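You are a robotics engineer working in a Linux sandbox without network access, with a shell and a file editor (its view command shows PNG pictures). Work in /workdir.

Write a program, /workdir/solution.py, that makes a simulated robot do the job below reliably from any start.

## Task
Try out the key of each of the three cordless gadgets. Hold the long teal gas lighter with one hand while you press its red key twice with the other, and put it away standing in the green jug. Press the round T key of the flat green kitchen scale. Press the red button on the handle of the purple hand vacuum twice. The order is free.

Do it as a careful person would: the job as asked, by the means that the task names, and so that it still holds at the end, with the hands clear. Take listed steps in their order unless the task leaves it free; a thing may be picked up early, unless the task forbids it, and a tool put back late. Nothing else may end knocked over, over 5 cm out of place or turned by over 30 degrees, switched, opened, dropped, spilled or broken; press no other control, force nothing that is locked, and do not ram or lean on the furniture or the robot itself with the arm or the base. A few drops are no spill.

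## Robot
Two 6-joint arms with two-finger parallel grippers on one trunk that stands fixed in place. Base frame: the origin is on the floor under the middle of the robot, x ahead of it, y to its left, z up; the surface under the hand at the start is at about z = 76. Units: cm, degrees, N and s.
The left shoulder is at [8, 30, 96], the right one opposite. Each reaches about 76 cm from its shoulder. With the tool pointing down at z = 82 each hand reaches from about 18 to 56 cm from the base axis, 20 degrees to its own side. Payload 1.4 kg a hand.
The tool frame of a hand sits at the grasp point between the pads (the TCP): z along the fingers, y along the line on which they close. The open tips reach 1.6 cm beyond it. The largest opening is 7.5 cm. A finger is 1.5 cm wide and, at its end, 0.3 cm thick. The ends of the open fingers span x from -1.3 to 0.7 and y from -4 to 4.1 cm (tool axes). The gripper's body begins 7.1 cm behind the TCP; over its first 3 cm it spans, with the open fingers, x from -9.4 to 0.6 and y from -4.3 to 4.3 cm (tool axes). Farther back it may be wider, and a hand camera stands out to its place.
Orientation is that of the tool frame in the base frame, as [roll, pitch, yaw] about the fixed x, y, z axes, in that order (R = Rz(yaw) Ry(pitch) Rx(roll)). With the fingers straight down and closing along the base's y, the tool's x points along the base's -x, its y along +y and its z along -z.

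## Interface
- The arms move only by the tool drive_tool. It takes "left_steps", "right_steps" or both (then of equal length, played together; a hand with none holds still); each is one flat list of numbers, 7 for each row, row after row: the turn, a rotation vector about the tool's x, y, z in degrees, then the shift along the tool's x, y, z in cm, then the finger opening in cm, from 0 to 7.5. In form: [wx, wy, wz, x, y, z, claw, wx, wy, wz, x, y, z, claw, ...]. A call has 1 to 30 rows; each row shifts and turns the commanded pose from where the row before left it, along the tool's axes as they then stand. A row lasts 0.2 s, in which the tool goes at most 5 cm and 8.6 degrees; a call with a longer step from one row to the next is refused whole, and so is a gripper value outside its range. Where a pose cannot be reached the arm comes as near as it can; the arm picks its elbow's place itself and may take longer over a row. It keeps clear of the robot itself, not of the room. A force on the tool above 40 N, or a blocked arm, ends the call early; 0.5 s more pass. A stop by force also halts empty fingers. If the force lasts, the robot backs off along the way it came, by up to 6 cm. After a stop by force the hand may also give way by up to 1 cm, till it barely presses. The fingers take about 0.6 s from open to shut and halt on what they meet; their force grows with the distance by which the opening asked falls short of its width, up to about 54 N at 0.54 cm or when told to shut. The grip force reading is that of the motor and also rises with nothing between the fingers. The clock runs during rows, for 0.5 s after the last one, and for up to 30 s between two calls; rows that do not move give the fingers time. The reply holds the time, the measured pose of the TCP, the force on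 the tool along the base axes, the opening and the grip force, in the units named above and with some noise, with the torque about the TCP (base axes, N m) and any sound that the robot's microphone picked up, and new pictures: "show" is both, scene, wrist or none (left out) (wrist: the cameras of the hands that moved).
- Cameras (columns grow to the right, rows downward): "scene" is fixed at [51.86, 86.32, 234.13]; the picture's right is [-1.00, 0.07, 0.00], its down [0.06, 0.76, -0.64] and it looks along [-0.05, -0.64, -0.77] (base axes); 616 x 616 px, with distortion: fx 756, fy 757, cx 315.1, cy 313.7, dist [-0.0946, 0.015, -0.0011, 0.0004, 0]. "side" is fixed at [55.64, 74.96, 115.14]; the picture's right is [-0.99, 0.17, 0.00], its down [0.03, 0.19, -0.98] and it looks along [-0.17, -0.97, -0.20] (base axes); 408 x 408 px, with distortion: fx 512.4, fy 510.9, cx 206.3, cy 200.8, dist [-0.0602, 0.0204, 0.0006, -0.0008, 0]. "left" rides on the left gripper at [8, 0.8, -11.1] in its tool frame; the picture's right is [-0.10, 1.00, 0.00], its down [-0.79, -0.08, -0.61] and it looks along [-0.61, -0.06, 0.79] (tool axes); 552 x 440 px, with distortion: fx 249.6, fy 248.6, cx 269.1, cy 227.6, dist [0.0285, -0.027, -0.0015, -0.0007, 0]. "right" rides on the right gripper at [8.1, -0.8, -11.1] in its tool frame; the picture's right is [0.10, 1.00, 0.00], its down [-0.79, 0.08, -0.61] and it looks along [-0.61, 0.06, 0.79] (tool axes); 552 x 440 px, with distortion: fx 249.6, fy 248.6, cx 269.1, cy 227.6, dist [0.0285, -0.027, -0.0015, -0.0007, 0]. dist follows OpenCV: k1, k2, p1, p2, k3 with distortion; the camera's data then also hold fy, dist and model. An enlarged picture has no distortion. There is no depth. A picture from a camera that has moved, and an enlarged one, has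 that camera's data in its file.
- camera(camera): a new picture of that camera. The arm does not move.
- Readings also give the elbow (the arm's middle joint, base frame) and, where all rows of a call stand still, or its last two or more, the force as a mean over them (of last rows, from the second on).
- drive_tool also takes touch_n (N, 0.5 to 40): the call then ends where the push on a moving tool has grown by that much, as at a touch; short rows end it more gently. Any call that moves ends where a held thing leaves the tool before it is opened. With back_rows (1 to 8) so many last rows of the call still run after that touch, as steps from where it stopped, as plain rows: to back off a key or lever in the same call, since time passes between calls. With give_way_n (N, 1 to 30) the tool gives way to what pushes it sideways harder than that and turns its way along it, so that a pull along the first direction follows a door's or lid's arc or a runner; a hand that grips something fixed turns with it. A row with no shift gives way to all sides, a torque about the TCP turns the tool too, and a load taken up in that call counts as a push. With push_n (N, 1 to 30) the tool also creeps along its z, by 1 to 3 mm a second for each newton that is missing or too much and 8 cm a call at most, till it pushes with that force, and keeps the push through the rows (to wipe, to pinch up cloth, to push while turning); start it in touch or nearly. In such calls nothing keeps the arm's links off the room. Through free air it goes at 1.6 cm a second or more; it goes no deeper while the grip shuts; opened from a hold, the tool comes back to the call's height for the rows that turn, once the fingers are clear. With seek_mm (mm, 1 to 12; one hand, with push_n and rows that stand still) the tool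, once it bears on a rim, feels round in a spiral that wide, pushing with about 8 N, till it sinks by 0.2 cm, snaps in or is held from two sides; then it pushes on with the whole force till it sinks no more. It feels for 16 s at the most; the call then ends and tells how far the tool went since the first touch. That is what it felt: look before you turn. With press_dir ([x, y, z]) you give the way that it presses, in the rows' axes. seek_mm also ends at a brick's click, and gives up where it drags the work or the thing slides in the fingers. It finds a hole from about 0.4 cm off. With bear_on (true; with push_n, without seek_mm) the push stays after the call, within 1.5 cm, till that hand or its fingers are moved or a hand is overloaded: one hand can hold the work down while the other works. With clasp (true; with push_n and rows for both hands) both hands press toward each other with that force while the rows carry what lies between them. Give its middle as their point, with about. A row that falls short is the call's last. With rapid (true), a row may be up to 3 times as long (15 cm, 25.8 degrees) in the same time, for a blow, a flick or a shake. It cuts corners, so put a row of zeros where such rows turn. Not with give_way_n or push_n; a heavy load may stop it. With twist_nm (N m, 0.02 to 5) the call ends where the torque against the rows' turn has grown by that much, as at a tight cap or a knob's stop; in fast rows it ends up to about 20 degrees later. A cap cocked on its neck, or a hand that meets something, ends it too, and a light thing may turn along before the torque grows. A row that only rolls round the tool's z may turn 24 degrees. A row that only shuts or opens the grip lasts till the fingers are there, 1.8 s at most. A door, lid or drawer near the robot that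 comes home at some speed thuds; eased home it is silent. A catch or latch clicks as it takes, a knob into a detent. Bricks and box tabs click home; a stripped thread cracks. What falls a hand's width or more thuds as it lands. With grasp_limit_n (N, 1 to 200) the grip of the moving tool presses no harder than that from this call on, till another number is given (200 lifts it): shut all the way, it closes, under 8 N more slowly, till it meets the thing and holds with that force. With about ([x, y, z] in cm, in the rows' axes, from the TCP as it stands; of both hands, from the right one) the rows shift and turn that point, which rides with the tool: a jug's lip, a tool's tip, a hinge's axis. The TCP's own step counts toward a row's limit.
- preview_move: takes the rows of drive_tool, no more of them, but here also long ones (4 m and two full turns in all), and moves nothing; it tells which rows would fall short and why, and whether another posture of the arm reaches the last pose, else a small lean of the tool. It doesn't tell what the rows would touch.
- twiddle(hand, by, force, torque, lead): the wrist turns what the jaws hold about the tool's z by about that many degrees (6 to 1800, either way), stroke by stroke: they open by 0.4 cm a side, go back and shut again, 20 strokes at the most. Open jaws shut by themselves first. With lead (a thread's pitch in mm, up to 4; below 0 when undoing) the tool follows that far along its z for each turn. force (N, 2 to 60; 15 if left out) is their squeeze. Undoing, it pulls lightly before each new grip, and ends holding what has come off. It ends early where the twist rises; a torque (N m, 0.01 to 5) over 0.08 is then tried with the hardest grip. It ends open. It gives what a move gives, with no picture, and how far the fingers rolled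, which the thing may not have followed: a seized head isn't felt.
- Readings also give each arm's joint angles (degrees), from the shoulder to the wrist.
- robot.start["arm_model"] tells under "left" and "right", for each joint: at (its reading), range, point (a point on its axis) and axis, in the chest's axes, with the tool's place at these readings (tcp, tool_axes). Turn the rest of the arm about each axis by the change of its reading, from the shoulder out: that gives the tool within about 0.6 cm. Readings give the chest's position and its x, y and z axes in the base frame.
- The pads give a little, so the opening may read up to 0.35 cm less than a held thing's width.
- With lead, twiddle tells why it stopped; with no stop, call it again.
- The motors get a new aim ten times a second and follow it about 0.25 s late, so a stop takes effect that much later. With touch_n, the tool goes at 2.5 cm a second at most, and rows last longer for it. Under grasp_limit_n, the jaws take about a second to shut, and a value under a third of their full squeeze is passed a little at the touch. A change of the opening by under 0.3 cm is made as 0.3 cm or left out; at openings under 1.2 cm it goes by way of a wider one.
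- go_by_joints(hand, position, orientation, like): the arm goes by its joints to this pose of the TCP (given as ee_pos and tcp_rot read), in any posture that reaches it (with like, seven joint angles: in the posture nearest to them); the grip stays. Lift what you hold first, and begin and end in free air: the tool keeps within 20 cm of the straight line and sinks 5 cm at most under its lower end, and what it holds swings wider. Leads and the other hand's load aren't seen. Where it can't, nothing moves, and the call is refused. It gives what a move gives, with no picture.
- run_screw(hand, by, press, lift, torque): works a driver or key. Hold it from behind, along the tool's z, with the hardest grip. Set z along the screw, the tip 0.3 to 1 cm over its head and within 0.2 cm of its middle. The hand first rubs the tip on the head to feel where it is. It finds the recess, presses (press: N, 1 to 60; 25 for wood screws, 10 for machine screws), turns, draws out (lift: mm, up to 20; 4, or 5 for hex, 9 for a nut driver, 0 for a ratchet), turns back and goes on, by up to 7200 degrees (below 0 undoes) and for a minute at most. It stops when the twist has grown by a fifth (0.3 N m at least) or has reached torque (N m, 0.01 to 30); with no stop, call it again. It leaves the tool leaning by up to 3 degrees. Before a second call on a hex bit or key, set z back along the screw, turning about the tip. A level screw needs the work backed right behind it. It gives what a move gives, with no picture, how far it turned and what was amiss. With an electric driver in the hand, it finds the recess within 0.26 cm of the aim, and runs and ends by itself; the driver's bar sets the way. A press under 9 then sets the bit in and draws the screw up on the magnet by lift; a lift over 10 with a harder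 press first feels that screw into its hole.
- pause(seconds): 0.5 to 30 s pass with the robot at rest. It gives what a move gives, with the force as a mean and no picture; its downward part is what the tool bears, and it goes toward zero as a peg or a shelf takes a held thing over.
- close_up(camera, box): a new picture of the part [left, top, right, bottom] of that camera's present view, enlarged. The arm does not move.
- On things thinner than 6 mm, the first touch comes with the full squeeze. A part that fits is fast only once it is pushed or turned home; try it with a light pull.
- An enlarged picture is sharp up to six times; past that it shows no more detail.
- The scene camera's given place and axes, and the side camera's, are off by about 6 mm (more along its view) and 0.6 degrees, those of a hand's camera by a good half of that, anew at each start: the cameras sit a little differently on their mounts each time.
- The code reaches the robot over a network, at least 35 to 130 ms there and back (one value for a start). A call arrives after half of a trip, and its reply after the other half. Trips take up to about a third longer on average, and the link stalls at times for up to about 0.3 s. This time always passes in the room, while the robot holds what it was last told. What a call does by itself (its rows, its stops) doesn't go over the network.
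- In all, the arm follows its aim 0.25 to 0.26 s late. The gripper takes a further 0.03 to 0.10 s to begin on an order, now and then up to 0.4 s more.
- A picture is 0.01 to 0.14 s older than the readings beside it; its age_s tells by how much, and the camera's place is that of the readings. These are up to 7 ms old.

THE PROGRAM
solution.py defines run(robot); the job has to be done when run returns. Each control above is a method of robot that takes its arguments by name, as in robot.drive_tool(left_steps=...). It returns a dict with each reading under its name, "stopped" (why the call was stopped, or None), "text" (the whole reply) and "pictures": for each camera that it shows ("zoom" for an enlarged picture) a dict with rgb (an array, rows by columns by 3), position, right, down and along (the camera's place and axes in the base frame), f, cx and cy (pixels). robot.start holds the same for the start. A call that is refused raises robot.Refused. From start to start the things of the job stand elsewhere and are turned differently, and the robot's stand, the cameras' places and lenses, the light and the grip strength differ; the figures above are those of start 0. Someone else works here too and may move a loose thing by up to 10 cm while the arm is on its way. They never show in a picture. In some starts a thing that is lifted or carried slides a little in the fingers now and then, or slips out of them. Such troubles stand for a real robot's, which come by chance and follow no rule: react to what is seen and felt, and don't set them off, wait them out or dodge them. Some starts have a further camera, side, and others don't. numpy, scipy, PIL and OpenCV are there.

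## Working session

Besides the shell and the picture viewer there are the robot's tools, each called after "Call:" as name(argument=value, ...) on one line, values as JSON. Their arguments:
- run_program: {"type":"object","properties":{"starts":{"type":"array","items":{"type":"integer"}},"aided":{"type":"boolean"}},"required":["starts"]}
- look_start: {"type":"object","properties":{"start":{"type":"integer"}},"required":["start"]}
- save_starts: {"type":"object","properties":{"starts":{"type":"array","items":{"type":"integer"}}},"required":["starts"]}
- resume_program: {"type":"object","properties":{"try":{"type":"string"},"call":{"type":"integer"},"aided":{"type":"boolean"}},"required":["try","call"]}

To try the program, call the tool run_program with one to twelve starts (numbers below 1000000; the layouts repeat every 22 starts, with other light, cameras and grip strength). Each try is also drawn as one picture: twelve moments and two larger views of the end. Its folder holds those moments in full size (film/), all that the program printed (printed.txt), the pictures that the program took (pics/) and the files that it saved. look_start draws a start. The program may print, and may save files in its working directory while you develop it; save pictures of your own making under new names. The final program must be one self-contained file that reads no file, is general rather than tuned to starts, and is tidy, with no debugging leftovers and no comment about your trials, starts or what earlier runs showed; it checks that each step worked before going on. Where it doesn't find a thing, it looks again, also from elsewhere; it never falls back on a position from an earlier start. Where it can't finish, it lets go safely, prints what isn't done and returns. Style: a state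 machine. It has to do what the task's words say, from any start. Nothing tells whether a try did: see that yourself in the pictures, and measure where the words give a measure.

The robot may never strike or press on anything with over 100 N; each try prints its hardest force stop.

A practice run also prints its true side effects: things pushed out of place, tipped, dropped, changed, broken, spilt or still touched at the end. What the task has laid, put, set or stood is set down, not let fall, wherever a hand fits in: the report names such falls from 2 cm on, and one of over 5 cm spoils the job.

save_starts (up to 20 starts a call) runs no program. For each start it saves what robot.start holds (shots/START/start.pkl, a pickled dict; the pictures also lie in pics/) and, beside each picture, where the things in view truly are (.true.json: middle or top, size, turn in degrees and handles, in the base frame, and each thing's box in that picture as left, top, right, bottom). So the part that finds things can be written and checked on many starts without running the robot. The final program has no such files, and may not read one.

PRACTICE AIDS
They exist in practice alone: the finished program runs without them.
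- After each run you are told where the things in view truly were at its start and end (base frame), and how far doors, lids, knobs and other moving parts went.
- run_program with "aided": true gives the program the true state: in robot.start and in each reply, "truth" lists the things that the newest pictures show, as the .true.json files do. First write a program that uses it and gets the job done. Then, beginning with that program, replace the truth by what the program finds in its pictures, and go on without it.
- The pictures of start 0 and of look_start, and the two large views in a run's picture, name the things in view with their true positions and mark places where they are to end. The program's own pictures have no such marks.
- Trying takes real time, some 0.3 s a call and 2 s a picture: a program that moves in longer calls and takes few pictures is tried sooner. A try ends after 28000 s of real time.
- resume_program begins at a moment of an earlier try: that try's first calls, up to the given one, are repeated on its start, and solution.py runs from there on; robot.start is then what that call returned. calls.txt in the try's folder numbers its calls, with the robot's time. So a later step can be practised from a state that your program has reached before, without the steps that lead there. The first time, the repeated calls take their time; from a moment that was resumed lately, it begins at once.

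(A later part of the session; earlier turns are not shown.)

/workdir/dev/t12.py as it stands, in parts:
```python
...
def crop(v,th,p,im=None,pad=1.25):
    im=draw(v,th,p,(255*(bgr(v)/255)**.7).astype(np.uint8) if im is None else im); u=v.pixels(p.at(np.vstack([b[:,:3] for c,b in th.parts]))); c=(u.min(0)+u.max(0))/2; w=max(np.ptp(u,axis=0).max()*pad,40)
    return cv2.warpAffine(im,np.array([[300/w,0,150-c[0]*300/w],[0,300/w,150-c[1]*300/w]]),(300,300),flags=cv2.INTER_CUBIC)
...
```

View /workdir/runs/030_start130/film.png

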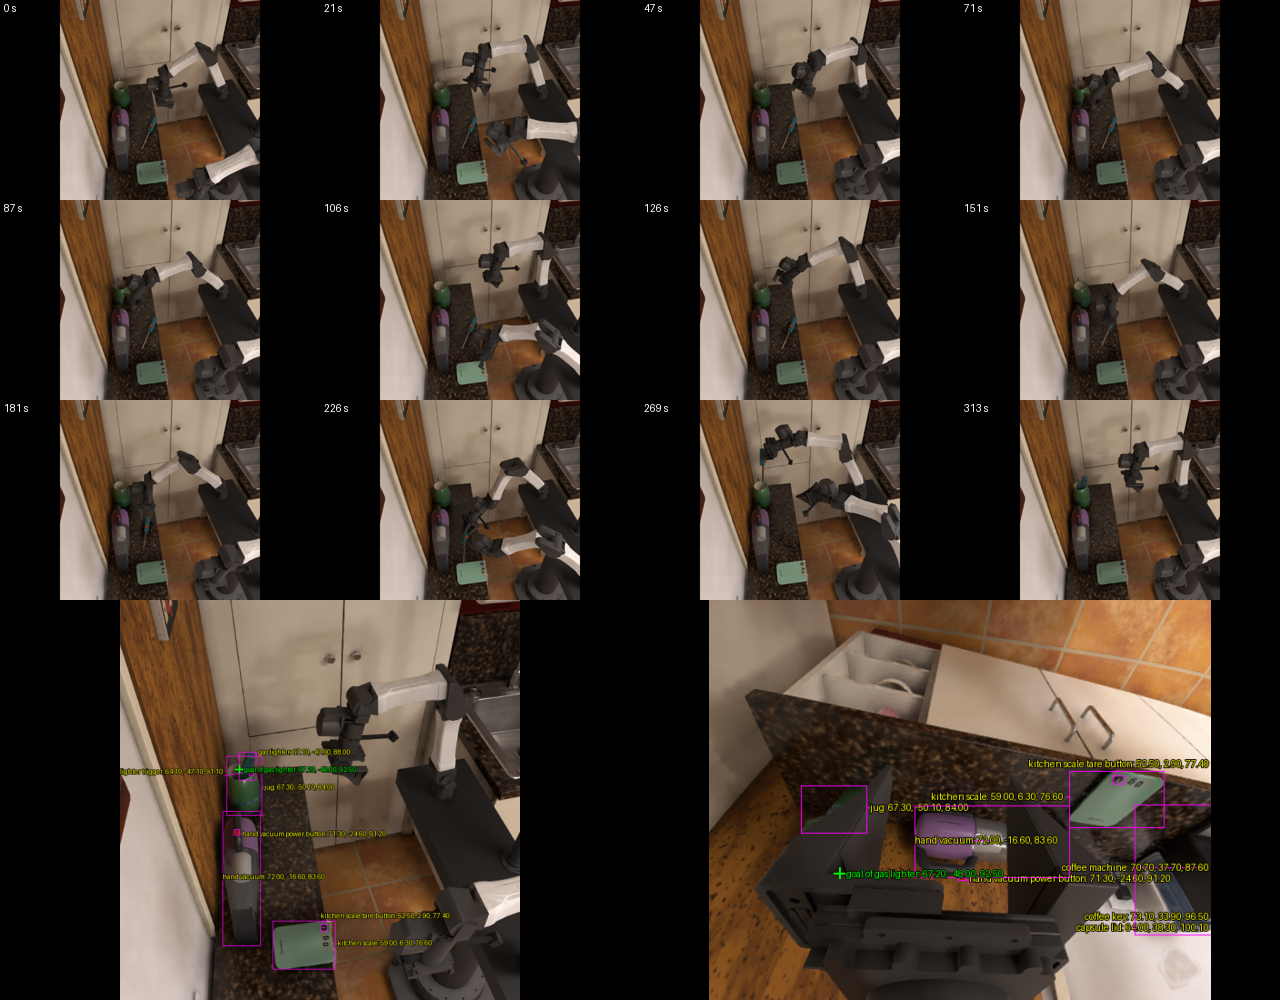

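Call:
run_program(starts=[4401,5283,6605,7707,8809,66000], aided=false)

```text
start 4401: the program ran to its end; ended at 272 s after 164 calls; force stops 0; side effects: none; picture: runs/031_start4401/film.png
truly, at the start (base frame, cm): gas lighter middle [45.7, -30.5, 77.5], turned 74.0 degrees; lighter trigger middle [44.6, -34.4, 79.4], slid to -0.0 (shut 0.0, open 0.4); jug middle [52.7, -59.2, 84.0], turned 87.0 degrees; kitchen scale tare button middle [42.5, -2.9, 77.4], slid to -0.0 (shut 0.0, open 0.2); hand vacuum power button middle [61.3, -30.4, 91.2], slid to -0.0 (shut 0.0, open 0.2); hand vacuum middle [62.0, -22.4, 83.6], turned -95.0 degrees; capsule lid middle [54.0, 33.3, 100.1], turned to -0.0 degrees (shut 0.0, open 100.0); coffee machine middle [60.7, 32.7, 87.6], turned -95.0 degrees; coffee key middle [63.1, 28.9, 96.5], slid to -0.0 (shut 0.0, open 0.4); kitchen scale middle [49.0, 0.5, 76.6], turned -95.0 degrees; cup middle [47.9, -52.1, 58.5], turned -95.0 degrees; water tank middle [70.7, 31.7, 86.7], turned -95.0 degrees; sixth sideboard door middle [41.5, -22.4, 46.5], turned to 0.0 degrees (shut 0.0, open 95.0); coffee machine cord middle [71.4, 22.6, 77.4]
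truly, at the end (base frame, cm): gas lighter middle [52.6, -57.2, 88.0], turned -41.0 degrees; lighter trigger middle [50.3, -55.2, 91.2], slid to -0.0 (shut 0.0, open 0.4); jug middle [52.7, -59.2, 84.0], turned 87.0 degrees; kitchen scale tare button middle [42.5, -2.9, 77.4], slid to -0.0 (shut 0.0, open 0.2); hand vacuum power button middle [61.3, -30.4, 91.2], slid to -0.0 (shut 0.0, open 0.2); capsule lid middle [54.0, 33.3, 100.1], turned to -0.0 degrees (shut 0.0, open 100.0); hand vacuum middle [62.0, -22.4, 83.6], turned -95.0 degrees; coffee machine middle [60.7, 32.7, 87.6], turned -95.0 degrees; coffee key middle [63.1, 28.9, 96.5], slid to -0.0 (shut 0.0, open 0.4); kitchen scale middle [49.0, 0.5, 76.6], turned -95.0 degrees
truly, parts that move: lighter trigger slides from 0 (shut) to 4 (open) mm: -0 at the start, -0 to 3.5 on the way, -0 at the end; kitchen scale tare button slides from 0 (shut) to 2 (open) mm: -0 at the start, -0 to 2 on the way, -0 at the end; hand vacuum power button slides from 0 (shut) to 2 (open) mm: -0 at the start, -0 to 2 on the way, -0 at the end; capsule lid turns from 0 (shut) to 100 (open) degrees: -0 at the start, -0 to -0 on the way, -0 at the end; coffee key slides from 0 (shut) to 4 (open) mm: -0 at the start, -0 to -0 on the way, -0 at the end; sixth sideboard door turns from 0 (shut) to 95 (open) degrees: 0 at the start, 0 to 0 on the way, 0 at the end; fifth sideboard door turns from 0 (shut) to 95 (open) degrees: 0 at the start, 0 to 0 on the way, 0 at the end; left larder door turns from 0 (shut) to 80 (open) degrees: 0 at the start, 0 to 0 on the way, 0 at the end

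start 5283: the program ran to its end; ended at 283 s after 166 calls; force stops 0; side effects: none; picture: runs/031_start5283/film.png
truly, at the start (base frame, cm): gas lighter middle [53.3, -30.5, 77.5], turned -71.0 degrees; lighter trigger middle [52.0, -26.7, 79.4], slid to -0.0 (shut 0.0, open 0.4); jug middle [49.7, -52.3, 84.0], turned 4.0 degrees; kitchen scale tare button middle [47.5, -1.1, 77.4], slid to -0.0 (shut 0.0, open 0.2); hand vacuum power button middle [66.3, -28.6, 91.2], slid to -0.0 (shut 0.0, open 0.2); capsule lid middle [59.0, 38.3, 100.1], turned to -0.0 degrees (shut 0.0, open 100.0); right larder door middle [4.5, -78.7, 99.4], turned to 0.0 degrees (shut 0.0, open 88.0); coffee machine middle [65.7, 37.7, 87.6], turned -95.0 degrees; coffee key middle [68.1, 33.9, 96.5], slid to -0.0 (shut 0.0, open 0.4); kitchen scale middle [54.0, 2.3, 76.6], turned -95.0 degrees; water tank middle [75.7, 36.7, 86.7], turned -95.0 degrees; coffee machine cord middle [76.4, 27.6, 77.4]; toaster cancel button middle [63.1, 61.1, 79.8], slid to -0.0 (shut 0.0, open 0.2); coffee machine plug middle [81.0, 22.7, 86.0], turned -98.0 degrees; toaster browning dial middle [69.0, 60.1, 79.8], turned to 100.0 degrees (shut 0.0, open 250.0); fifth sideboard door middle [50.0, 19.7, 46.5], turned to 0.0 degrees (shut 0.0, open 95.0)
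truly, at the end (base frame, cm): gas lighter middle [51.7, -52.0, 88.0], turned -31.0 degrees; lighter trigger middle [48.9, -50.7, 91.1], slid to -0.0 (shut 0.0, open 0.4); jug middle [49.7, -52.3, 84.0], turned 4.0 degrees; kitchen scale tare button middle [47.5, -1.1, 77.4], slid to -0.0 (shut 0.0, open 0.2); hand vacuum power button middle [66.3, -28.6, 91.2], slid to -0.0 (shut 0.0, open 0.2); capsule lid middle [59.0, 38.3, 100.1], turned to -0.0 degrees (shut 0.0, open 100.0); coffee key middle [68.1, 33.9, 96.5], slid to -0.0 (shut 0.0, open 0.4); coffee machine middle [65.7, 37.7, 87.6], turned -95.0 degrees; hand vacuum middle [67.0, -20.6, 83.6], turned -95.0 degrees; kitchen scale middle [54.0, 2.3, 76.6], turned -95.0 degrees; water tank middle [75.7, 36.7, 86.7], turned -95.0 degrees
truly, parts that move: lighter trigger slides from 0 (shut) to 4 (open) mm: -0 at the start, -0 to 4 on the way, -0 at the end; kitchen scale tare button slides from 0 (shut) to 2 (open) mm: -0 at the start, -0 to 2 on the way, -0 at the end; hand vacuum power button slides from 0 (shut) to 2 (open) mm: -0 at the start, -0 to 2 on the way, -0 at the end; capsule lid turns from 0 (shut) to 100 (open) degrees: -0 at the start, -0 to -0 on the way, -0 at the end; right larder door turns from 0 (shut) to 88 (open) degrees: 0 at the start, 0 to 0 on the way, 0 at the end; coffee key slides from 0 (shut) to 4 (open) mm: -0 at the start, -0 to -0 on the way, -0 at the end; toaster cancel button slides from 0 (shut) to 2 (open) mm: -0 at the start, -0 to -0 on the way, -0 at the end; toaster browning dial turns from 0 (shut) to 250 (open) degrees: 100 at the start, 100 to 100 on the way, 100 at the end

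start 6605: the program ran to its end; ended at 285 s after 167 calls; force stops 0; side effects: none; picture: runs/031_start6605/film.png
truly, at the start (base frame, cm): gas lighter middle [51.7, -31.9, 77.5], turned -69.0 degrees; lighter trigger middle [50.2, -28.2, 79.4], slid to -0.0 (shut 0.0, open 0.4); jug middle [49.0, -55.8, 84.0], turned 60.0 degrees; kitchen scale tare button middle [47.5, -2.2, 77.4], slid to -0.0 (shut 0.0, open 0.2); hand vacuum power button middle [66.3, -29.7, 91.2], slid to -0.0 (shut 0.0, open 0.2); capsule lid middle [59.0, 33.3, 100.1], turned to -0.0 degrees (shut 0.0, open 100.0); coffee machine middle [65.7, 32.7, 87.6], turned -95.0 degrees; right larder door middle [4.5, -83.7, 99.4], turned to 0.0 degrees (shut 0.0, open 88.0); coffee key middle [68.1, 28.9, 96.5], slid to -0.0 (shut 0.0, open 0.4); kitchen scale middle [54.0, 1.2, 76.6], turned -95.0 degrees; toaster cancel button middle [63.1, 56.1, 79.8], slid to -0.0 (shut 0.0, open 0.2); water tank middle [75.7, 31.7, 86.7], turned -95.0 degrees; coffee machine cord middle [76.4, 22.6, 77.4]; toaster browning dial middle [69.0, 55.1, 79.8], turned to 100.0 degrees (shut 0.0, open 250.0); coffee machine plug middle [81.0, 17.7, 86.0], turned -98.0 degrees
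truly, at the end (base frame, cm): gas lighter middle [49.5, -53.7, 88.3], turned -23.0 degrees; lighter trigger middle [47.1, -52.4, 91.8], slid to -0.0 (shut 0.0, open 0.4); jug middle [49.0, -55.8, 84.0], turned 60.0 degrees; kitchen scale tare button middle [47.5, -2.2, 77.4], slid to -0.0 (shut 0.0, open 0.2); hand vacuum power button middle [66.3, -29.7, 91.2], slid to -0.0 (shut 0.0, open 0.2); capsule lid middle [59.0, 33.3, 100.1], turned to -0.0 degrees (shut 0.0, open 100.0); coffee key middle [68.1, 28.9, 96.5], slid to -0.0 (shut 0.0, open 0.4); coffee machine middle [65.7, 32.7, 87.6], turned -95.0 degrees; hand vacuum middle [67.0, -21.7, 83.6], turned -95.0 degrees; kitchen scale middle [54.0, 1.2, 76.6], turned -95.0 degrees; water tank middle [75.7, 31.7, 86.7], turned -95.0 degrees
truly, parts that move: lighter trigger slides from 0 (shut) to 4 (open) mm: -0 at the start, -0 to 3.9 on the way, -0 at the end; kitchen scale tare button slides from 0 (shut) to 2 (open) mm: -0 at the start, -0 to 2 on the way, -0 at the end; hand vacuum power button slides from 0 (shut) to 2 (open) mm: -0 at the start, -0 to 2 on the way, -0 at the end; capsule lid turns from 0 (shut) to 100 (open) degrees: -0 at the start, -0 to -0 on the way, -0 at the end; right larder door turns from 0 (shut) to 88 (open) degrees: 0 at the start, 0 to 0 on the way, 0 at the end; coffee key slides from 0 (shut) to 4 (open) mm: -0 at the start, -0 to -0 on the way, -0 at the end; toaster cancel button slides from 0 (shut) to 2 (open) mm: -0 at the start, -0 to -0 on the way, -0 at the end; toaster browning dial turns from 0 (shut) to 250 (open) degrees: 100 at the start, 100 to 100 on the way, 100 at the end

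start 7707: the program ran to its end; ended at 272 s after 162 calls; force stops 0; side effects: none; picture: runs/031_start7707/film.png
truly, at the start (base frame, cm): gas lighter middle [47.9, -25.1, 77.5], turned 102.0 degrees; lighter trigger middle [48.8, -29.0, 79.4], slid to -0.0 (shut 0.0, open 0.4); jug middle [61.4, -53.2, 84.0], turned -156.0 degrees; kitchen scale tare button middle [47.5, 3.6, 77.4], slid to -0.0 (shut 0.0, open 0.2); hand vacuum power button middle [66.3, -23.9, 91.2], slid to -0.0 (shut 0.0, open 0.2); capsule lid middle [59.0, 38.3, 100.1], turned to -0.0 degrees (shut 0.0, open 100.0); coffee machine middle [65.7, 37.7, 87.6], turned -95.0 degrees; coffee key middle [68.1, 33.9, 96.5], slid to -0.0 (shut 0.0, open 0.4); kitchen scale middle [54.0, 7.0, 76.6], turned -95.0 degrees; hand vacuum middle [67.0, -15.9, 83.6], turned -95.0 degrees; water tank middle [75.7, 36.7, 86.7], turned -95.0 degrees; coffee machine cord middle [76.4, 27.6, 77.4]; toaster cancel button middle [63.1, 61.1, 79.8], slid to -0.0 (shut 0.0, open 0.2); coffee machine plug middle [81.0, 22.7, 86.0], turned -98.0 degrees; toaster browning dial middle [69.0, 60.1, 79.8], turned to 100.0 degrees (shut 0.0, open 250.0); sixth sideboard door middle [46.5, -17.4, 46.5], turned to 0.0 degrees (shut 0.0, open 95.0)
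truly, at the end (base frame, cm): gas lighter middle [59.0, -54.5, 88.0], turned -22.0 degrees; lighter trigger middle [56.3, -53.1, 91.2], slid to -0.0 (shut 0.0, open 0.4); jug middle [61.4, -53.2, 84.0], turned -156.0 degrees; kitchen scale tare button middle [47.5, 3.6, 77.4], slid to -0.0 (shut 0.0, open 0.2); hand vacuum power button middle [66.3, -23.9, 91.2], slid to -0.0 (shut 0.0, open 0.2); capsule lid middle [59.0, 38.3, 100.1], turned to -0.0 degrees (shut 0.0, open 100.0); coffee key middle [68.1, 33.9, 96.5], slid to -0.0 (shut 0.0, open 0.4); coffee machine middle [65.7, 37.7, 87.6], turned -95.0 degrees; kitchen scale middle [54.0, 7.0, 76.6], turned -95.0 degrees; hand vacuum middle [67.0, -15.9, 83.6], turned -95.0 degrees; water tank middle [75.7, 36.7, 86.7], turned -95.0 degrees
truly, parts that move: lighter trigger slides from 0 (shut) to 4 (open) mm: -0 at the start, -0 to 4 on the way, -0 at the end; kitchen scale tare button slides from 0 (shut) to 2 (open) mm: -0 at the start, -0 to 2 on the way, -0 at the end; hand vacuum power button slides from 0 (shut) to 2 (open) mm: -0 at the start, -0 to 2 on the way, -0 at the end; capsule lid turns from 0 (shut) to 100 (open) degrees: -0 at the start, -0 to -0 on the way, -0 at the end; coffee key slides from 0 (shut) to 4 (open) mm: -0 at the start, -0 to -0 on the way, -0 at the end; toaster cancel button slides from 0 (shut) to 2 (open) mm: -0 at the start, -0 to -0 on the way, -0 at the end; toaster browning dial turns from 0 (shut) to 250 (open) degrees: 100 at the start, 100 to 100 on the way, 100 at the end; sixth sideboard door turns from 0 (shut) to 95 (open) degrees: 0 at the start, 0 to 0 on the way, 0 at the end

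start 8809: the program ran to its end; ended at 333 s after 197 calls; force stops 0; side effects: none; picture: runs/031_start8809/film.png
truly, at the start (base frame, cm): gas lighter middle [50.6, -23.5, 77.5], turned -103.0 degrees; lighter trigger middle [51.5, -19.6, 79.4], slid to -0.0 (shut 0.0, open 0.4); jug middle [55.9, -52.0, 84.0], turned -31.0 degrees; kitchen scale tare button middle [47.5, 3.8, 77.4], slid to -0.0 (shut 0.0, open 0.2); hand vacuum power button middle [66.3, -23.7, 91.2], slid to -0.0 (shut 0.0, open 0.2); capsule lid middle [59.0, 38.3, 100.1], turned to -0.0 degrees (shut 0.0, open 100.0); coffee machine middle [65.7, 37.7, 87.6], turned -95.0 degrees; kitchen scale middle [54.0, 7.2, 76.6], turned -95.0 degrees; coffee key middle [68.1, 33.9, 96.5], slid to -0.0 (shut 0.0, open 0.4); hand vacuum middle [67.0, -15.7, 83.6], turned -95.0 degrees; water tank middle [75.7, 36.7, 86.7], turned -95.0 degrees; coffee machine cord middle [76.4, 27.6, 77.4]; toaster cancel button middle [63.1, 61.1, 79.8], slid to -0.0 (shut 0.0, open 0.2); coffee machine plug middle [81.0, 22.7, 86.0], turned -98.0 degrees; toaster browning dial middle [69.0, 60.1, 79.8], turned to 100.0 degrees (shut 0.0, open 250.0); sixth sideboard door middle [46.5, -17.4, 46.5], turned to 0.0 degrees (shut 0.0, open 95.0)
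truly, at the end (base frame, cm): gas lighter middle [57.5, -53.3, 88.0], turned -27.0 degrees; lighter trigger middle [54.8, -51.7, 91.1], slid to -0.0 (shut 0.0, open 0.4); jug middle [55.9, -52.0, 84.0], turned -31.0 degrees; kitchen scale tare button middle [47.5, 3.8, 77.4], slid to -0.0 (shut 0.0, open 0.2); hand vacuum power button middle [66.3, -23.7, 91.2], slid to -0.0 (shut 0.0, open 0.2); capsule lid middle [59.0, 38.3, 100.1], turned to -0.0 degrees (shut 0.0, open 100.0); coffee key middle [68.1, 33.9, 96.5], slid to -0.0 (shut 0.0, open 0.4); coffee machine middle [65.7, 37.7, 87.6], turned -95.0 degrees; hand vacuum middle [67.0, -15.7, 83.6], turned -95.0 degrees; kitchen scale middle [54.0, 7.2, 76.6], turned -95.0 degrees; water tank middle [75.7, 36.7, 86.7], turned -95.0 degrees
truly, parts that move: lighter trigger slides from 0 (shut) to 4 (open) mm: -0 at the start, -0 to 4 on the way, -0 at the end; kitchen scale tare button slides from 0 (shut) to 2 (open) mm: -0 at the start, -0 to 2 on the way, -0 at the end; hand vacuum power button slides from 0 (shut) to 2 (open) mm: -0 at the start, -0 to 2 on the way, -0 at the end; capsule lid turns from 0 (shut) to 100 (open) degrees: -0 at the start, -0 to -0 on the way, -0 at the end; coffee key slides from 0 (shut) to 4 (open) mm: -0 at the start, -0 to -0 on the way, -0 at the end; toaster cancel button slides from 0 (shut) to 2 (open) mm: -0 at the start, -0 to -0 on the way, -0 at the end; toaster browning dial turns from 0 (shut) to 250 (open) degrees: 100 at the start, 100 to 100 on the way, 100 at the end; sixth sideboard door turns from 0 (shut) to 95 (open) degrees: 0 at the start, 0 to 0 on the way, 0 at the end

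start 66000: the program ran to its end; ended at 270 s after 164 calls; force stops 0; side effects: none; picture: runs/031_start66000/film.png
truly, at the start (base frame, cm): gas lighter middle [51.7, -24.2, 77.5], turned 107.0 degrees; lighter trigger middle [52.9, -28.0, 79.4], slid to -0.0 (shut 0.0, open 0.4); jug middle [62.3, -54.8, 84.0], turned 72.0 degrees; kitchen scale tare button middle [47.5, 1.9, 77.4], slid to -0.0 (shut 0.0, open 0.2); hand vacuum power button middle [66.3, -25.6, 91.2], slid to -0.0 (shut 0.0, open 0.2); capsule lid middle [59.0, 38.3, 100.1], turned to -0.0 degrees (shut 0.0, open 100.0); coffee machine middle [65.7, 37.7, 87.6], turned -95.0 degrees; hand vacuum middle [67.0, -17.6, 83.6], turned -95.0 degrees; coffee key middle [68.1, 33.9, 96.5], slid to -0.0 (shut 0.0, open 0.4); kitchen scale middle [54.0, 5.3, 76.6], turned -95.0 degrees; water tank middle [75.7, 36.7, 86.7], turned -95.0 degrees; coffee machine cord middle [76.4, 27.6, 77.4]; toaster cancel button middle [63.1, 61.1, 79.8], slid to -0.0 (shut 0.0, open 0.2); coffee machine plug middle [81.0, 22.7, 86.0], turned -98.0 degrees; toaster browning dial middle [69.0, 60.1, 79.8], turned to 100.0 degrees (shut 0.0, open 250.0); sixth sideboard door middle [46.5, -17.4, 46.5], turned to 0.0 degrees (shut 0.0, open 95.0)
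truly, at the end (base frame, cm): gas lighter middle [63.0, -52.6, 88.0], turned -24.0 degrees; lighter trigger middle [60.1, -51.4, 91.2], slid to -0.0 (shut 0.0, open 0.4); jug middle [62.3, -54.8, 84.0], turned 72.0 degrees; kitchen scale tare button middle [47.5, 1.9, 77.4], slid to -0.0 (shut 0.0, open 0.2); hand vacuum power button middle [66.3, -25.6, 91.2], slid to -0.0 (shut 0.0, open 0.2); capsule lid middle [59.0, 38.3, 100.1], turned to -0.0 degrees (shut 0.0, open 100.0); coffee key middle [68.1, 33.9, 96.5], slid to -0.0 (shut 0.0, open 0.4); coffee machine middle [65.7, 37.7, 87.6], turned -95.0 degrees; hand vacuum middle [67.0, -17.6, 83.6], turned -95.0 degrees; kitchen scale middle [54.0, 5.3, 76.6], turned -95.0 degrees; water tank middle [75.7, 36.7, 86.7], turned -95.0 degrees
truly, parts that move: lighter trigger slides from 0 (shut) to 4 (open) mm: -0 at the start, -0 to 4 on the way, -0 at the end; kitchen scale tare button slides from 0 (shut) to 2 (open) mm: -0 at the start, -0 to 2 on the way, -0 at the end; hand vacuum power button slides from 0 (shut) to 2 (open) mm: -0 at the start, -0 to 2 on the way, -0 at the end; capsule lid turns from 0 (shut) to 100 (open) degrees: -0 at the start, -0 to -0 on the way, -0 at the end; coffee key slides from 0 (shut) to 4 (open) mm: -0 at the start, -0 to -0 on the way, -0 at the end; toaster cancel button slides from 0 (shut) to 2 (open) mm: -0 at the start, -0 to -0 on the way, -0 at the end; toaster browning dial turns from 0 (shut) to 250 (open) degrees: 100 at the start, 100 to 100 on the way, 100 at the end; sixth sideboard door turns from 0 (shut) to 95 (open) degrees: 0 at the start, 0 to 0 on the way, 0 at the end
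```

Call:
run_program(starts=[9910,11012,22014,33016,44018,55020], aided=false)

```text
start 9910: the program ran to its end; ended at 276 s after 163 calls; force stops 0; side effects: none; picture: runs/032_start9910/film.png
truly, at the start (base frame, cm): gas lighter middle [53.1, -17.6, 77.5], turned -77.0 degrees; lighter trigger middle [52.2, -13.7, 79.4], slid to -0.0 (shut 0.0, open 0.4); jug middle [51.7, -48.9, 84.0], turned -56.0 degrees; kitchen scale tare button middle [47.5, 5.5, 77.4], slid to -0.0 (shut 0.0, open 0.2); hand vacuum power button middle [66.3, -22.0, 91.2], slid to -0.0 (shut 0.0, open 0.2); capsule lid middle [59.0, 38.3, 100.1], turned to -0.0 degrees (shut 0.0, open 100.0); coffee machine middle [65.7, 37.7, 87.6], turned -95.0 degrees; kitchen scale middle [54.0, 8.9, 76.6], turned -95.0 degrees; hand vacuum middle [67.0, -14.0, 83.6], turned -95.0 degrees; water tank middle [75.7, 36.7, 86.7], turned -95.0 degrees; coffee machine cord middle [76.4, 27.6, 77.4]; toaster cancel button middle [63.1, 61.1, 79.8], slid to -0.0 (shut 0.0, open 0.2); coffee machine plug middle [81.0, 22.7, 86.0], turned -98.0 degrees; toaster browning dial middle [69.0, 60.1, 79.8], turned to 100.0 degrees (shut 0.0, open 250.0); sixth sideboard door middle [46.5, -17.4, 46.5], turned to 0.0 degrees (shut 0.0, open 95.0); fifth sideboard door middle [50.0, 19.7, 46.5], turned to 0.0 degrees (shut 0.0, open 95.0)
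truly, at the end (base frame, cm): gas lighter middle [52.3, -50.6, 88.3], turned -32.0 degrees; lighter trigger middle [49.8, -49.5, 91.8], slid to -0.0 (shut 0.0, open 0.4); jug middle [51.7, -48.9, 84.0], turned -56.0 degrees; kitchen scale tare button middle [47.5, 5.5, 77.4], slid to -0.0 (shut 0.0, open 0.2); hand vacuum power button middle [66.3, -22.0, 91.2], slid to -0.0 (shut 0.0, open 0.2); capsule lid middle [59.0, 38.3, 100.1], turned to -0.0 degrees (shut 0.0, open 100.0); coffee key middle [68.1, 33.9, 96.5], slid to -0.0 (shut 0.0, open 0.4); coffee machine middle [65.7, 37.7, 87.6], turned -95.0 degrees; kitchen scale middle [54.0, 8.9, 76.6], turned -95.0 degrees; hand vacuum middle [67.0, -14.0, 83.6], turned -95.0 degrees; water tank middle [75.7, 36.7, 86.7], turned -95.0 degrees
truly, parts that move: lighter trigger slides from 0 (shut) to 4 (open) mm: -0 at the start, -0 to 4 on the way, -0 at the end; kitchen scale tare button slides from 0 (shut) to 2 (open) mm: -0 at the start, -0 to 2 on the way, -0 at the end; hand vacuum power button slides from 0 (shut) to 2 (open) mm: -0 at the start, -0 to 2 on the way, -0 at the end; capsule lid turns from 0 (shut) to 100 (open) degrees: -0 at the start, -0 to -0 on the way, -0 at the end; toaster cancel button slides from 0 (shut) to 2 (open) mm: -0 at the start, -0 to -0 on the way, -0 at the end; toaster browning dial turns from 0 (shut) to 250 (open) degrees: 100 at the start, 100 to 100 on the way, 100 at the end; sixth sideboard door turns from 0 (shut) to 95 (open) degrees: 0 at the start, 0 to 0 on the way, 0 at the end; fifth sideboard door turns from 0 (shut) to 95 (open) degrees: 0 at the start, 0 to 0 on the way, 0 at the end

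start 11012: the program ran to its end; ended at 336 s after 201 calls; force stops 0; side effects: none; picture: runs/032_start11012/film.png
truly, at the start (base frame, cm): gas lighter middle [49.7, -20.5, 77.5], turned -76.0 degrees; lighter trigger middle [48.7, -16.6, 79.4], slid to -0.0 (shut 0.0, open 0.4); jug middle [49.5, -52.9, 84.0], turned 57.0 degrees; kitchen scale tare button middle [47.5, 6.0, 77.4], slid to -0.0 (shut 0.0, open 0.2); hand vacuum power button middle [66.3, -21.5, 91.2], slid to -0.0 (shut 0.0, open 0.2); coffee machine middle [65.7, 37.7, 87.6], turned -95.0 degrees; kitchen scale middle [54.0, 9.4, 76.6], turned -95.0 degrees; hand vacuum middle [67.0, -13.5, 83.6], turned -95.0 degrees; water tank middle [75.7, 36.7, 86.7], turned -95.0 degrees; coffee machine cord middle [76.4, 27.6, 77.4]; toaster cancel button middle [63.1, 61.1, 79.8], slid to -0.0 (shut 0.0, open 0.2); coffee machine plug middle [81.0, 22.7, 86.0], turned -98.0 degrees; toaster browning dial middle [69.0, 60.1, 79.8], turned to 100.0 degrees (shut 0.0, open 250.0); sixth sideboard door middle [46.5, -17.4, 46.5], turned to 0.0 degrees (shut 0.0, open 95.0); fifth sideboard door middle [50.0, 19.7, 46.5], turned to 0.0 degrees (shut 0.0, open 95.0)
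truly, at the end (base frame, cm): gas lighter middle [50.1, -50.6, 87.8], turned -32.0 degrees; lighter trigger middle [47.8, -51.4, 91.5], slid to -0.0 (shut 0.0, open 0.4); jug middle [49.5, -52.9, 84.0], turned 57.0 degrees; kitchen scale tare button middle [47.5, 6.0, 77.4], slid to -0.0 (shut 0.0, open 0.2); hand vacuum power button middle [66.3, -21.5, 91.2], slid to -0.0 (shut 0.0, open 0.2); capsule lid middle [59.0, 38.3, 100.1], turned to -0.0 degrees (shut 0.0, open 100.0); coffee key middle [68.1, 33.9, 96.5], slid to -0.0 (shut 0.0, open 0.4); coffee machine middle [65.7, 37.7, 87.6], turned -95.0 degrees; kitchen scale middle [54.0, 9.4, 76.6], turned -95.0 degrees; hand vacuum middle [67.0, -13.5, 83.6], turned -95.0 degrees; water tank middle [75.7, 36.7, 86.7], turned -95.0 degrees
truly, parts that move: lighter trigger slides from 0 (shut) to 4 (open) mm: -0 at the start, -0 to 4 on the way, -0 at the end; kitchen scale tare button slides from 0 (shut) to 2 (open) mm: -0 at the start, -0 to 2 on the way, -0 at the end; hand vacuum power button slides from 0 (shut) to 2 (open) mm: -0 at the start, -0 to 2 on the way, -0 at the end; toaster cancel button slides from 0 (shut) to 2 (open) mm: -0 at the start, -0 to -0 on the way, -0 at the end; toaster browning dial turns from 0 (shut) to 250 (open) degrees: 100 at the start, 100 to 100 on the way, 100 at the end; sixth sideboard door turns from 0 (shut) to 95 (open) degrees: 0 at the start, 0 to 0 on the way, 0 at the end; fifth sideboard door turns from 0 (shut) to 95 (open) degrees: 0 at the start, 0 to 0 on the way, 0 at the end; capsule lid turns from 0 (shut) to 100 (open) degrees: -0 at the start, -0 to -0 on the way, -0 at the end
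try_lighter: a move ended early: stopped in row 8 (right hand): the held thing left the tool; the commanded pose is now the measured one
pick_up: the lighter is not where it was

start 22014: the program ran to its end; ended at 338 s after 207 calls; force stops 0; side effects: none; picture: runs/032_start22014/film.png
truly, at the start (base frame, cm): gas lighter middle [51.1, -26.6, 77.5], turned -124.0 degrees; lighter trigger middle [53.4, -23.3, 79.4], slid to -0.0 (shut 0.0, open 0.4); jug middle [49.0, -53.1, 84.0], turned 69.0 degrees; kitchen scale tare button middle [47.5, 1.7, 77.4], slid to -0.0 (shut 0.0, open 0.2); hand vacuum power button middle [66.3, -25.8, 91.2], slid to -0.0 (shut 0.0, open 0.2); capsule lid middle [59.0, 33.3, 100.1], turned to -0.0 degrees (shut 0.0, open 100.0); coffee machine middle [65.7, 32.7, 87.6], turned -95.0 degrees; hand vacuum middle [67.0, -17.8, 83.6], turned -95.0 degrees; coffee key middle [68.1, 28.9, 96.5], slid to -0.0 (shut 0.0, open 0.4); kitchen scale middle [54.0, 5.1, 76.6], turned -95.0 degrees; water tank middle [75.7, 31.7, 86.7], turned -95.0 degrees; toaster cancel button middle [63.1, 56.1, 79.8], slid to -0.0 (shut 0.0, open 0.2); coffee machine cord middle [76.4, 22.6, 77.4]; cup middle [52.9, -52.1, 58.5], turned -95.0 degrees; toaster browning dial middle [69.0, 55.1, 79.8], turned to 100.0 degrees (shut 0.0, open 250.0); coffee machine plug middle [81.0, 17.7, 86.0], turned -98.0 degrees
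truly, at the end (base frame, cm): gas lighter middle [49.7, -51.1, 88.0], turned -23.0 degrees; lighter trigger middle [46.8, -50.0, 91.2], slid to -0.0 (shut 0.0, open 0.4); jug middle [49.0, -53.1, 84.0], turned 69.0 degrees; kitchen scale tare button middle [47.5, 1.7, 77.4], slid to -0.0 (shut 0.0, open 0.2); hand vacuum power button middle [66.3, -25.8, 91.2], slid to -0.0 (shut 0.0, open 0.2); capsule lid middle [59.0, 33.3, 100.1], turned to -0.0 degrees (shut 0.0, open 100.0); coffee key middle [68.1, 28.9, 96.5], slid to -0.0 (shut 0.0, open 0.4); coffee machine middle [65.7, 32.7, 87.6], turned -95.0 degrees; hand vacuum middle [67.0, -17.8, 83.6], turned -95.0 degrees; kitchen scale middle [54.0, 5.1, 76.6], turned -95.0 degrees; water tank middle [75.7, 31.7, 86.7], turned -95.0 degrees; toaster cancel button middle [63.1, 56.1, 79.8], slid to -0.0 (shut 0.0, open 0.2)
truly, parts that move: lighter trigger slides from 0 (shut) to 4 (open) mm: -0 at the start, -0 to 3.8 on the way, -0 at the end; kitchen scale tare button slides from 0 (shut) to 2 (open) mm: -0 at the start, -0 to 2 on the way, -0 at the end; hand vacuum power button slides from 0 (shut) to 2 (open) mm: -0 at the start, -0 to 2 on the way, -0 at the end; capsule lid turns from 0 (shut) to 100 (open) degrees: -0 at the start, -0 to -0 on the way, -0 at the end; coffee key slides from 0 (shut) to 4 (open) mm: -0 at the start, -0 to -0 on the way, -0 at the end; toaster cancel button slides from 0 (shut) to 2 (open) mm: -0 at the start, -0 to -0 on the way, -0 at the end; toaster browning dial turns from 0 (shut) to 250 (open) degrees: 100 at the start, 100 to 100 on the way, 100 at the end; fifth sideboard door turns from 0 (shut) to 95 (open) degrees: 0 at the start, 0 to 0 on the way, 0 at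 the end
pick_up: the lighter is not where it was

start 33016: the program ran to its end; ended at 325 s after 194 calls; force stops 0; side effects: none; picture: runs/032_start33016/film.png
truly, at the start (base frame, cm): gas lighter middle [50.9, -18.2, 77.5], turned 97.0 degrees; lighter trigger middle [51.4, -22.2, 79.4], slid to -0.0 (shut 0.0, open 0.4); jug middle [53.0, -54.7, 84.0], turned 148.0 degrees; kitchen scale tare button middle [42.5, -0.8, 77.4], slid to -0.0 (shut 0.0, open 0.2); hand vacuum power button middle [61.3, -28.3, 91.2], slid to -0.0 (shut 0.0, open 0.2); hand vacuum middle [62.0, -20.3, 83.6], turned -95.0 degrees; capsule lid middle [54.0, 33.3, 100.1], turned to -0.0 degrees (shut 0.0, open 100.0); coffee machine middle [60.7, 32.7, 87.6], turned -95.0 degrees; coffee key middle [63.1, 28.9, 96.5], slid to -0.0 (shut 0.0, open 0.4); kitchen scale middle [49.0, 2.6, 76.6], turned -95.0 degrees; water tank middle [70.7, 31.7, 86.7], turned -95.0 degrees; sixth sideboard door middle [41.5, -22.4, 46.5], turned to 0.0 degrees (shut 0.0, open 95.0); coffee machine cord middle [71.4, 22.6, 77.4]
truly, at the end (base frame, cm): gas lighter middle [51.1, -53.6, 88.0], turned -30.0 degrees; lighter trigger middle [48.4, -51.8, 91.1], slid to -0.0 (shut 0.0, open 0.4); jug middle [53.0, -54.7, 84.0], turned 148.0 degrees; kitchen scale tare button middle [42.5, -0.8, 77.4], slid to -0.0 (shut 0.0, open 0.2); hand vacuum power button middle [61.3, -28.3, 91.2], slid to -0.0 (shut 0.0, open 0.2); capsule lid middle [54.0, 33.3, 100.1], turned to -0.0 degrees (shut 0.0, open 100.0); hand vacuum middle [62.0, -20.3, 83.6], turned -95.0 degrees; coffee machine middle [60.7, 32.7, 87.6], turned -95.0 degrees; coffee key middle [63.1, 28.9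, 96.5], slid to -0.0 (shut 0.0, open 0.4); kitchen scale middle [49.0, 2.6, 76.6], turned -95.0 degrees
truly, parts that move: lighter trigger slides from 0 (shut) to 4 (open) mm: -0 at the start, -0 to 3.8 on the way, -0 at the end; kitchen scale tare button slides from 0 (shut) to 2 (open) mm: -0 at the start, -0 to 2 on the way, -0 at the end; hand vacuum power button slides from 0 (shut) to 2 (open) mm: -0 at the start, -0 to 2 on the way, -0 at the end; capsule lid turns from 0 (shut) to 100 (open) degrees: -0 at the start, -0 to -0 on the way, -0 at the end; coffee key slides from 0 (shut) to 4 (open) mm: -0 at the start, -0 to -0 on the way, -0 at the end; sixth sideboard door turns from 0 (shut) to 95 (open) degrees: 0 at the start, 0 to 0 on the way, 0 at the end; fifth sideboard door turns from 0 (shut) to 95 (open) degrees: 0 at the start, 0 to 0 on the way, 0 at the end; toaster cancel button slides from 0 (shut) to 2 (open) mm: -0 at the start, -0 to -0 on the way, -0 at the end

start 44018: the program ran to its end; ended at 359 s after 210 calls; force stops 0; side effects: none; picture: runs/032_start44018/film.png
truly, at the start (base frame, cm): gas lighter middle [50.0, -28.1, 77.5], turned 124.0 degrees; lighter trigger middle [52.3, -31.4, 79.4], slid to -0.0 (shut 0.0, open 0.4); jug middle [49.7, -51.5, 84.0], turned -109.0 degrees; kitchen scale tare button middle [47.5, 2.6, 77.4], slid to -0.0 (shut 0.0, open 0.2); hand vacuum power button middle [66.3, -24.9, 91.2], slid to -0.0 (shut 0.0, open 0.2); capsule lid middle [59.0, 38.3, 100.1], turned to -0.0 degrees (shut 0.0, open 100.0); coffee machine middle [65.7, 37.7, 87.6], turned -95.0 degrees; hand vacuum middle [67.0, -16.9, 83.6], turned -95.0 degrees; coffee key middle [68.1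, 33.9, 96.5], slid to -0.0 (shut 0.0, open 0.4); kitchen scale middle [54.0, 6.0, 76.6], turned -95.0 degrees; water tank middle [75.7, 36.7, 86.7], turned -95.0 degrees; coffee machine cord middle [76.4, 27.6, 77.4]; toaster cancel button middle [63.1, 61.1, 79.8], slid to -0.0 (shut 0.0, open 0.2); coffee machine plug middle [81.0, 22.7, 86.0], turned -98.0 degrees; toaster browning dial middle [69.0, 60.1, 79.8], turned to 100.0 degrees (shut 0.0, open 250.0); sixth sideboard door middle [46.5, -17.4, 46.5], turned to 0.0 degrees (shut 0.0, open 95.0)
truly, at the end (base frame, cm): gas lighter middle [48.5, -53.4, 88.3], turned -36.0 degrees; lighter trigger middle [46.2, -51.9, 91.8], slid to -0.0 (shut 0.0, open 0.4); jug middle [49.7, -51.5, 84.0], turned -109.0 degrees; kitchen scale tare button middle [47.5, 2.6, 77.4], slid to -0.0 (shut 0.0, open 0.2); hand vacuum power button middle [66.3, -24.9, 91.2], slid to -0.0 (shut 0.0, open 0.2); capsule lid middle [59.0, 38.3, 100.1], turned to -0.0 degrees (shut 0.0, open 100.0); coffee key middle [68.1, 33.9, 96.5], slid to -0.0 (shut 0.0, open 0.4); coffee machine middle [65.7, 37.7, 87.6], turned -95.0 degrees; hand vacuum middle [67.0, -16.9, 83.6], turned -95.0 degrees; kitchen scale middle [54.0, 6.0, 76.6], turned -95.0 degrees; water tank middle [75.7, 36.7, 86.7], turned -95.0 degrees
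truly, parts that move: lighter trigger slides from 0 (shut) to 4 (open) mm: -0 at the start, -0 to 3 on the way, -0 at the end; kitchen scale tare button slides from 0 (shut) to 2 (open) mm: -0 at the start, -0 to 2 on the way, -0 at the end; hand vacuum power button slides from 0 (shut) to 2 (open) mm: -0 at the start, -0 to 2 on the way, -0 at the end; capsule lid turns from 0 (shut) to 100 (open) degrees: -0 at the start, -0 to -0 on the way, -0 at the end; coffee key slides from 0 (shut) to 4 (open) mm: -0 at the start, -0 to -0 on the way, -0 at the end; toaster cancel button slides from 0 (shut) to 2 (open) mm: -0 at the start, -0 to -0 on the way, -0 at the end; toaster browning dial turns from 0 (shut) to 250 (open) degrees: 100 at the start, 100 to 100 on the way, 100 at the end; sixth sideboard door turns from 0 (shut) to 95 (open) degrees: 0 at the start, 0 to 0 on the way, 0 at the end
pick_up: the lighter is not where it was

start 55020: the program ran to its end; ended at 292 s after 173 calls; force stops 0; side effects: none; picture: runs/032_start55020/film.png
truly, at the start (base frame, cm): gas lighter middle [55.4, -18.6, 77.5], turned 58.0 degrees; lighter trigger middle [53.3, -22.0, 79.4], slid to -0.0 (shut 0.0, open 0.4); jug middle [67.3, -50.1, 84.0], turned 93.0 degrees; kitchen scale tare button middle [52.5, 2.9, 77.4], slid to -0.0 (shut 0.0, open 0.2); hand vacuum power button middle [71.3, -24.6, 91.2], slid to -0.0 (shut 0.0, open 0.2); capsule lid middle [64.0, 38.3, 100.1], turned to -0.0 degrees (shut 0.0, open 100.0); coffee machine middle [70.7, 37.7, 87.6], turned -95.0 degrees; kitchen scale middle [59.0, 6.3, 76.6], turned -95.0 degrees; hand vacuum middle [72.0, -16.6, 83.6], turned -95.0 degrees; coffee key middle [73.1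, 33.9, 96.5], slid to -0.0 (shut 0.0, open 0.4); cup middle [57.9, -47.1, 58.5], turned -95.0 degrees; water tank middle [80.7, 36.7, 86.7], turned -95.0 degrees; toaster cancel button middle [68.1, 61.1, 79.8], slid to -0.0 (shut 0.0, open 0.2); coffee machine cord middle [81.4, 27.6, 77.4]
truly, at the end (base frame, cm): gas lighter middle [66.5, -47.8, 88.4], turned -20.0 degrees; lighter trigger middle [64.0, -47.0, 92.0], slid to -0.0 (shut 0.0, open 0.4); jug middle [67.3, -50.1, 84.0], turned 93.0 degrees; kitchen scale tare button middle [52.5, 2.9, 77.4], slid to -0.0 (shut 0.0, open 0.2); hand vacuum power button middle [71.3, -24.6, 91.2], slid to -0.0 (shut 0.0, open 0.2); capsule lid middle [64.0, 38.3, 100.1], turned to -0.0 degrees (shut 0.0, open 100.0); coffee key middle [73.1, 33.9, 96.5], slid to -0.0 (shut 0.0, open 0.4); coffee machine middle [70.7, 37.7, 87.6], turned -95.0 degrees; kitchen scale middle [59.0, 6.3, 76.6], turned -95.0 degrees; hand vacuum middle [72.0, -16.6, 83.6], turned -95.0 degrees
truly, parts that move: lighter trigger slides from 0 (shut) to 4 (open) mm: -0 at the start, -0 to 4 on the way, -0 at the end; kitchen scale tare button slides from 0 (shut) to 2 (open) mm: -0 at the start, -0 to 2 on the way, -0 at the end; hand vacuum power button slides from 0 (shut) to 2 (open) mm: -0 at the start, -0 to 2 on the way, -0 at the end; capsule lid turns from 0 (shut) to 100 (open) degrees: -0 at the start, -0 to -0 on the way, -0 at the end; coffee key slides from 0 (shut) to 4 (open) mm: -0 at the start, -0 to -0 on the way, -0 at the end; toaster cancel button slides from 0 (shut) to 2 (open) mm: -0 at the start, -0 to -0 on the way, -0 at the end; fifth sideboard door turns from 0 (shut) to 95 (open) degrees: 0 at the start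, 0 to 0 on the way, 0 at the end; sixth sideboard door turns from 0 (shut) to 95 (open) degrees: 0 at the start, 0 to 0 on the way, 0 at the end
pick_up: the lighter is not where it was
```

```bash
cd /workdir && cmp solution.py dev/final_031.py && echo same && wc -l solution.py && ls runs | tail -14 && for d in runs/031_* runs/032_*; do echo "== $d"; cat $d/printed.txt; done
```

```text
same
1433 solution.py
030_start130
030_start131
031_start4401
031_start5283
031_start66000
031_start6605
031_start7707
031_start8809
032_start11012
032_start22014
032_start33016
032_start44018
032_start55020
032_start9910
== runs/031_start4401
== runs/031_start5283
== runs/031_start66000
== runs/031_start6605
== runs/031_start7707
== runs/031_start8809
== runs/032_start11012
try_lighter: a move ended early: stopped in row 8 (right hand): the held thing left the tool; the commanded pose is now the measured one
pick_up: the lighter is not where it was
== runs/032_start22014
pick_up: the lighter is not where it was
== runs/032_start33016
== runs/032_start44018
pick_up: the lighter is not where it was
== runs/032_start55020
pick_up: the lighter is not where it was
== runs/032_start9910
```

View /workdir/runs/032_start11012/film.png

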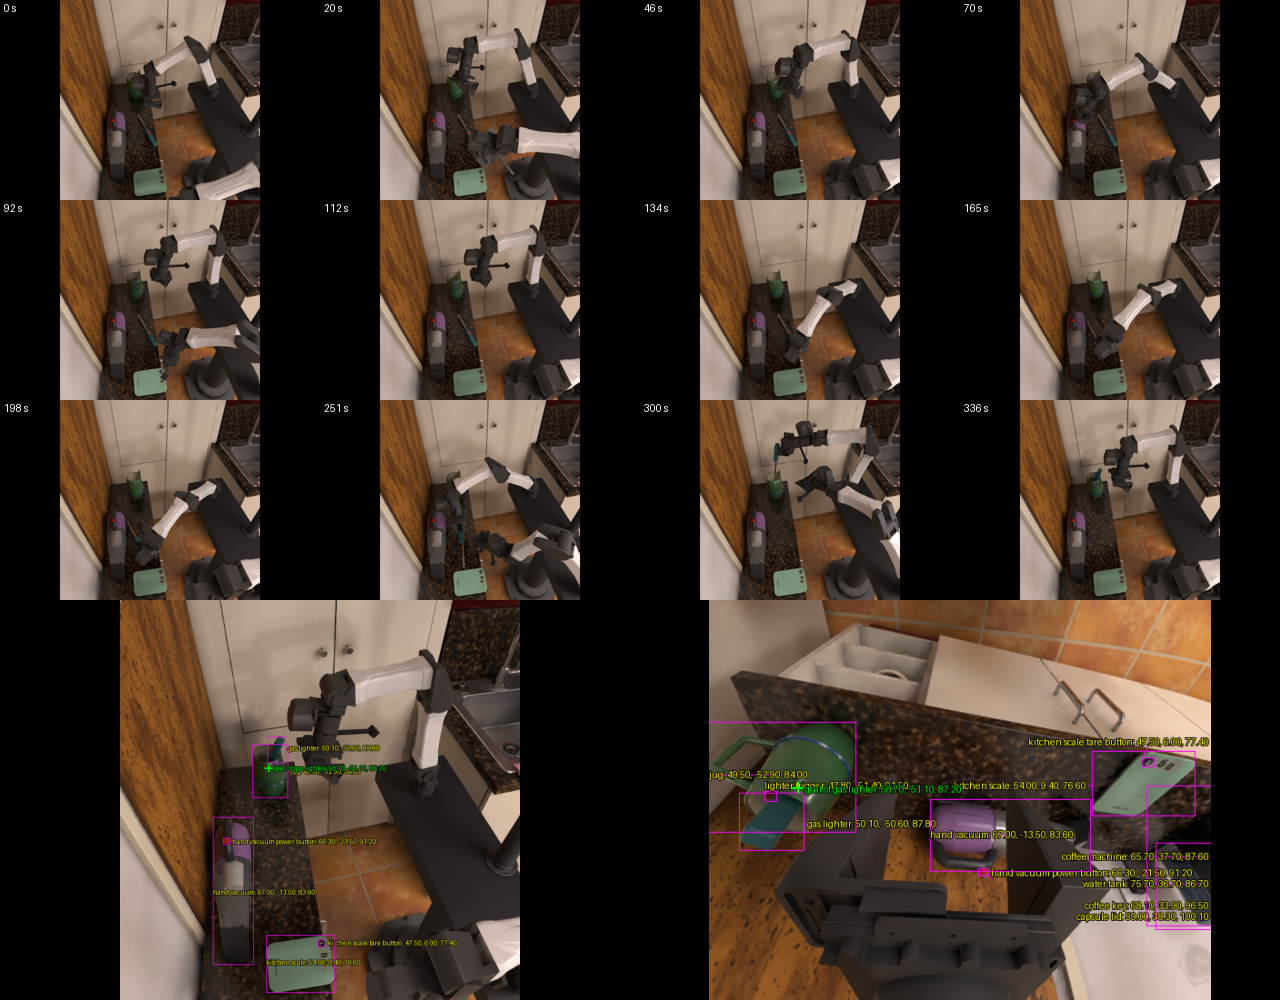

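```bash
cd /workdir && python3 - <<'E'
from PIL import Image, ImageDraw
import glob
ds = sorted(glob.glob('runs/031_*')) + sorted(glob.glob('runs/032_*'))
for k in range(2):
    sheet = Image.new('RGB', (1920, 1200))
    for i, d in enumerate(ds[6*k:6*k+6]):
        im = Image.open(d + '/film.png').convert('RGB')
        w, h = im.size
        a = im.crop((100, 600, 540, h)); b = im.crop((690, 600, 1210, h))
        x, y = (i % 2) * 960, (i // 2) * 400
        sheet.paste(a, (x, y)); sheet.paste(b, (x + 440, y))
        ImageDraw.Draw(sheet).text((x + 4, y + 4), d.split('/')[-1], fill=(255, 255, 255))
    sheet.save(f'dev/final_ends_{k}.png')
E
ls runs/032_start11012; grep -n -i -E "thud|left the tool" runs/032_start11012/calls.txt | cut -c1-300
```

```text
calls.txt
film
film.png
pics
printed.txt
solution.py
```

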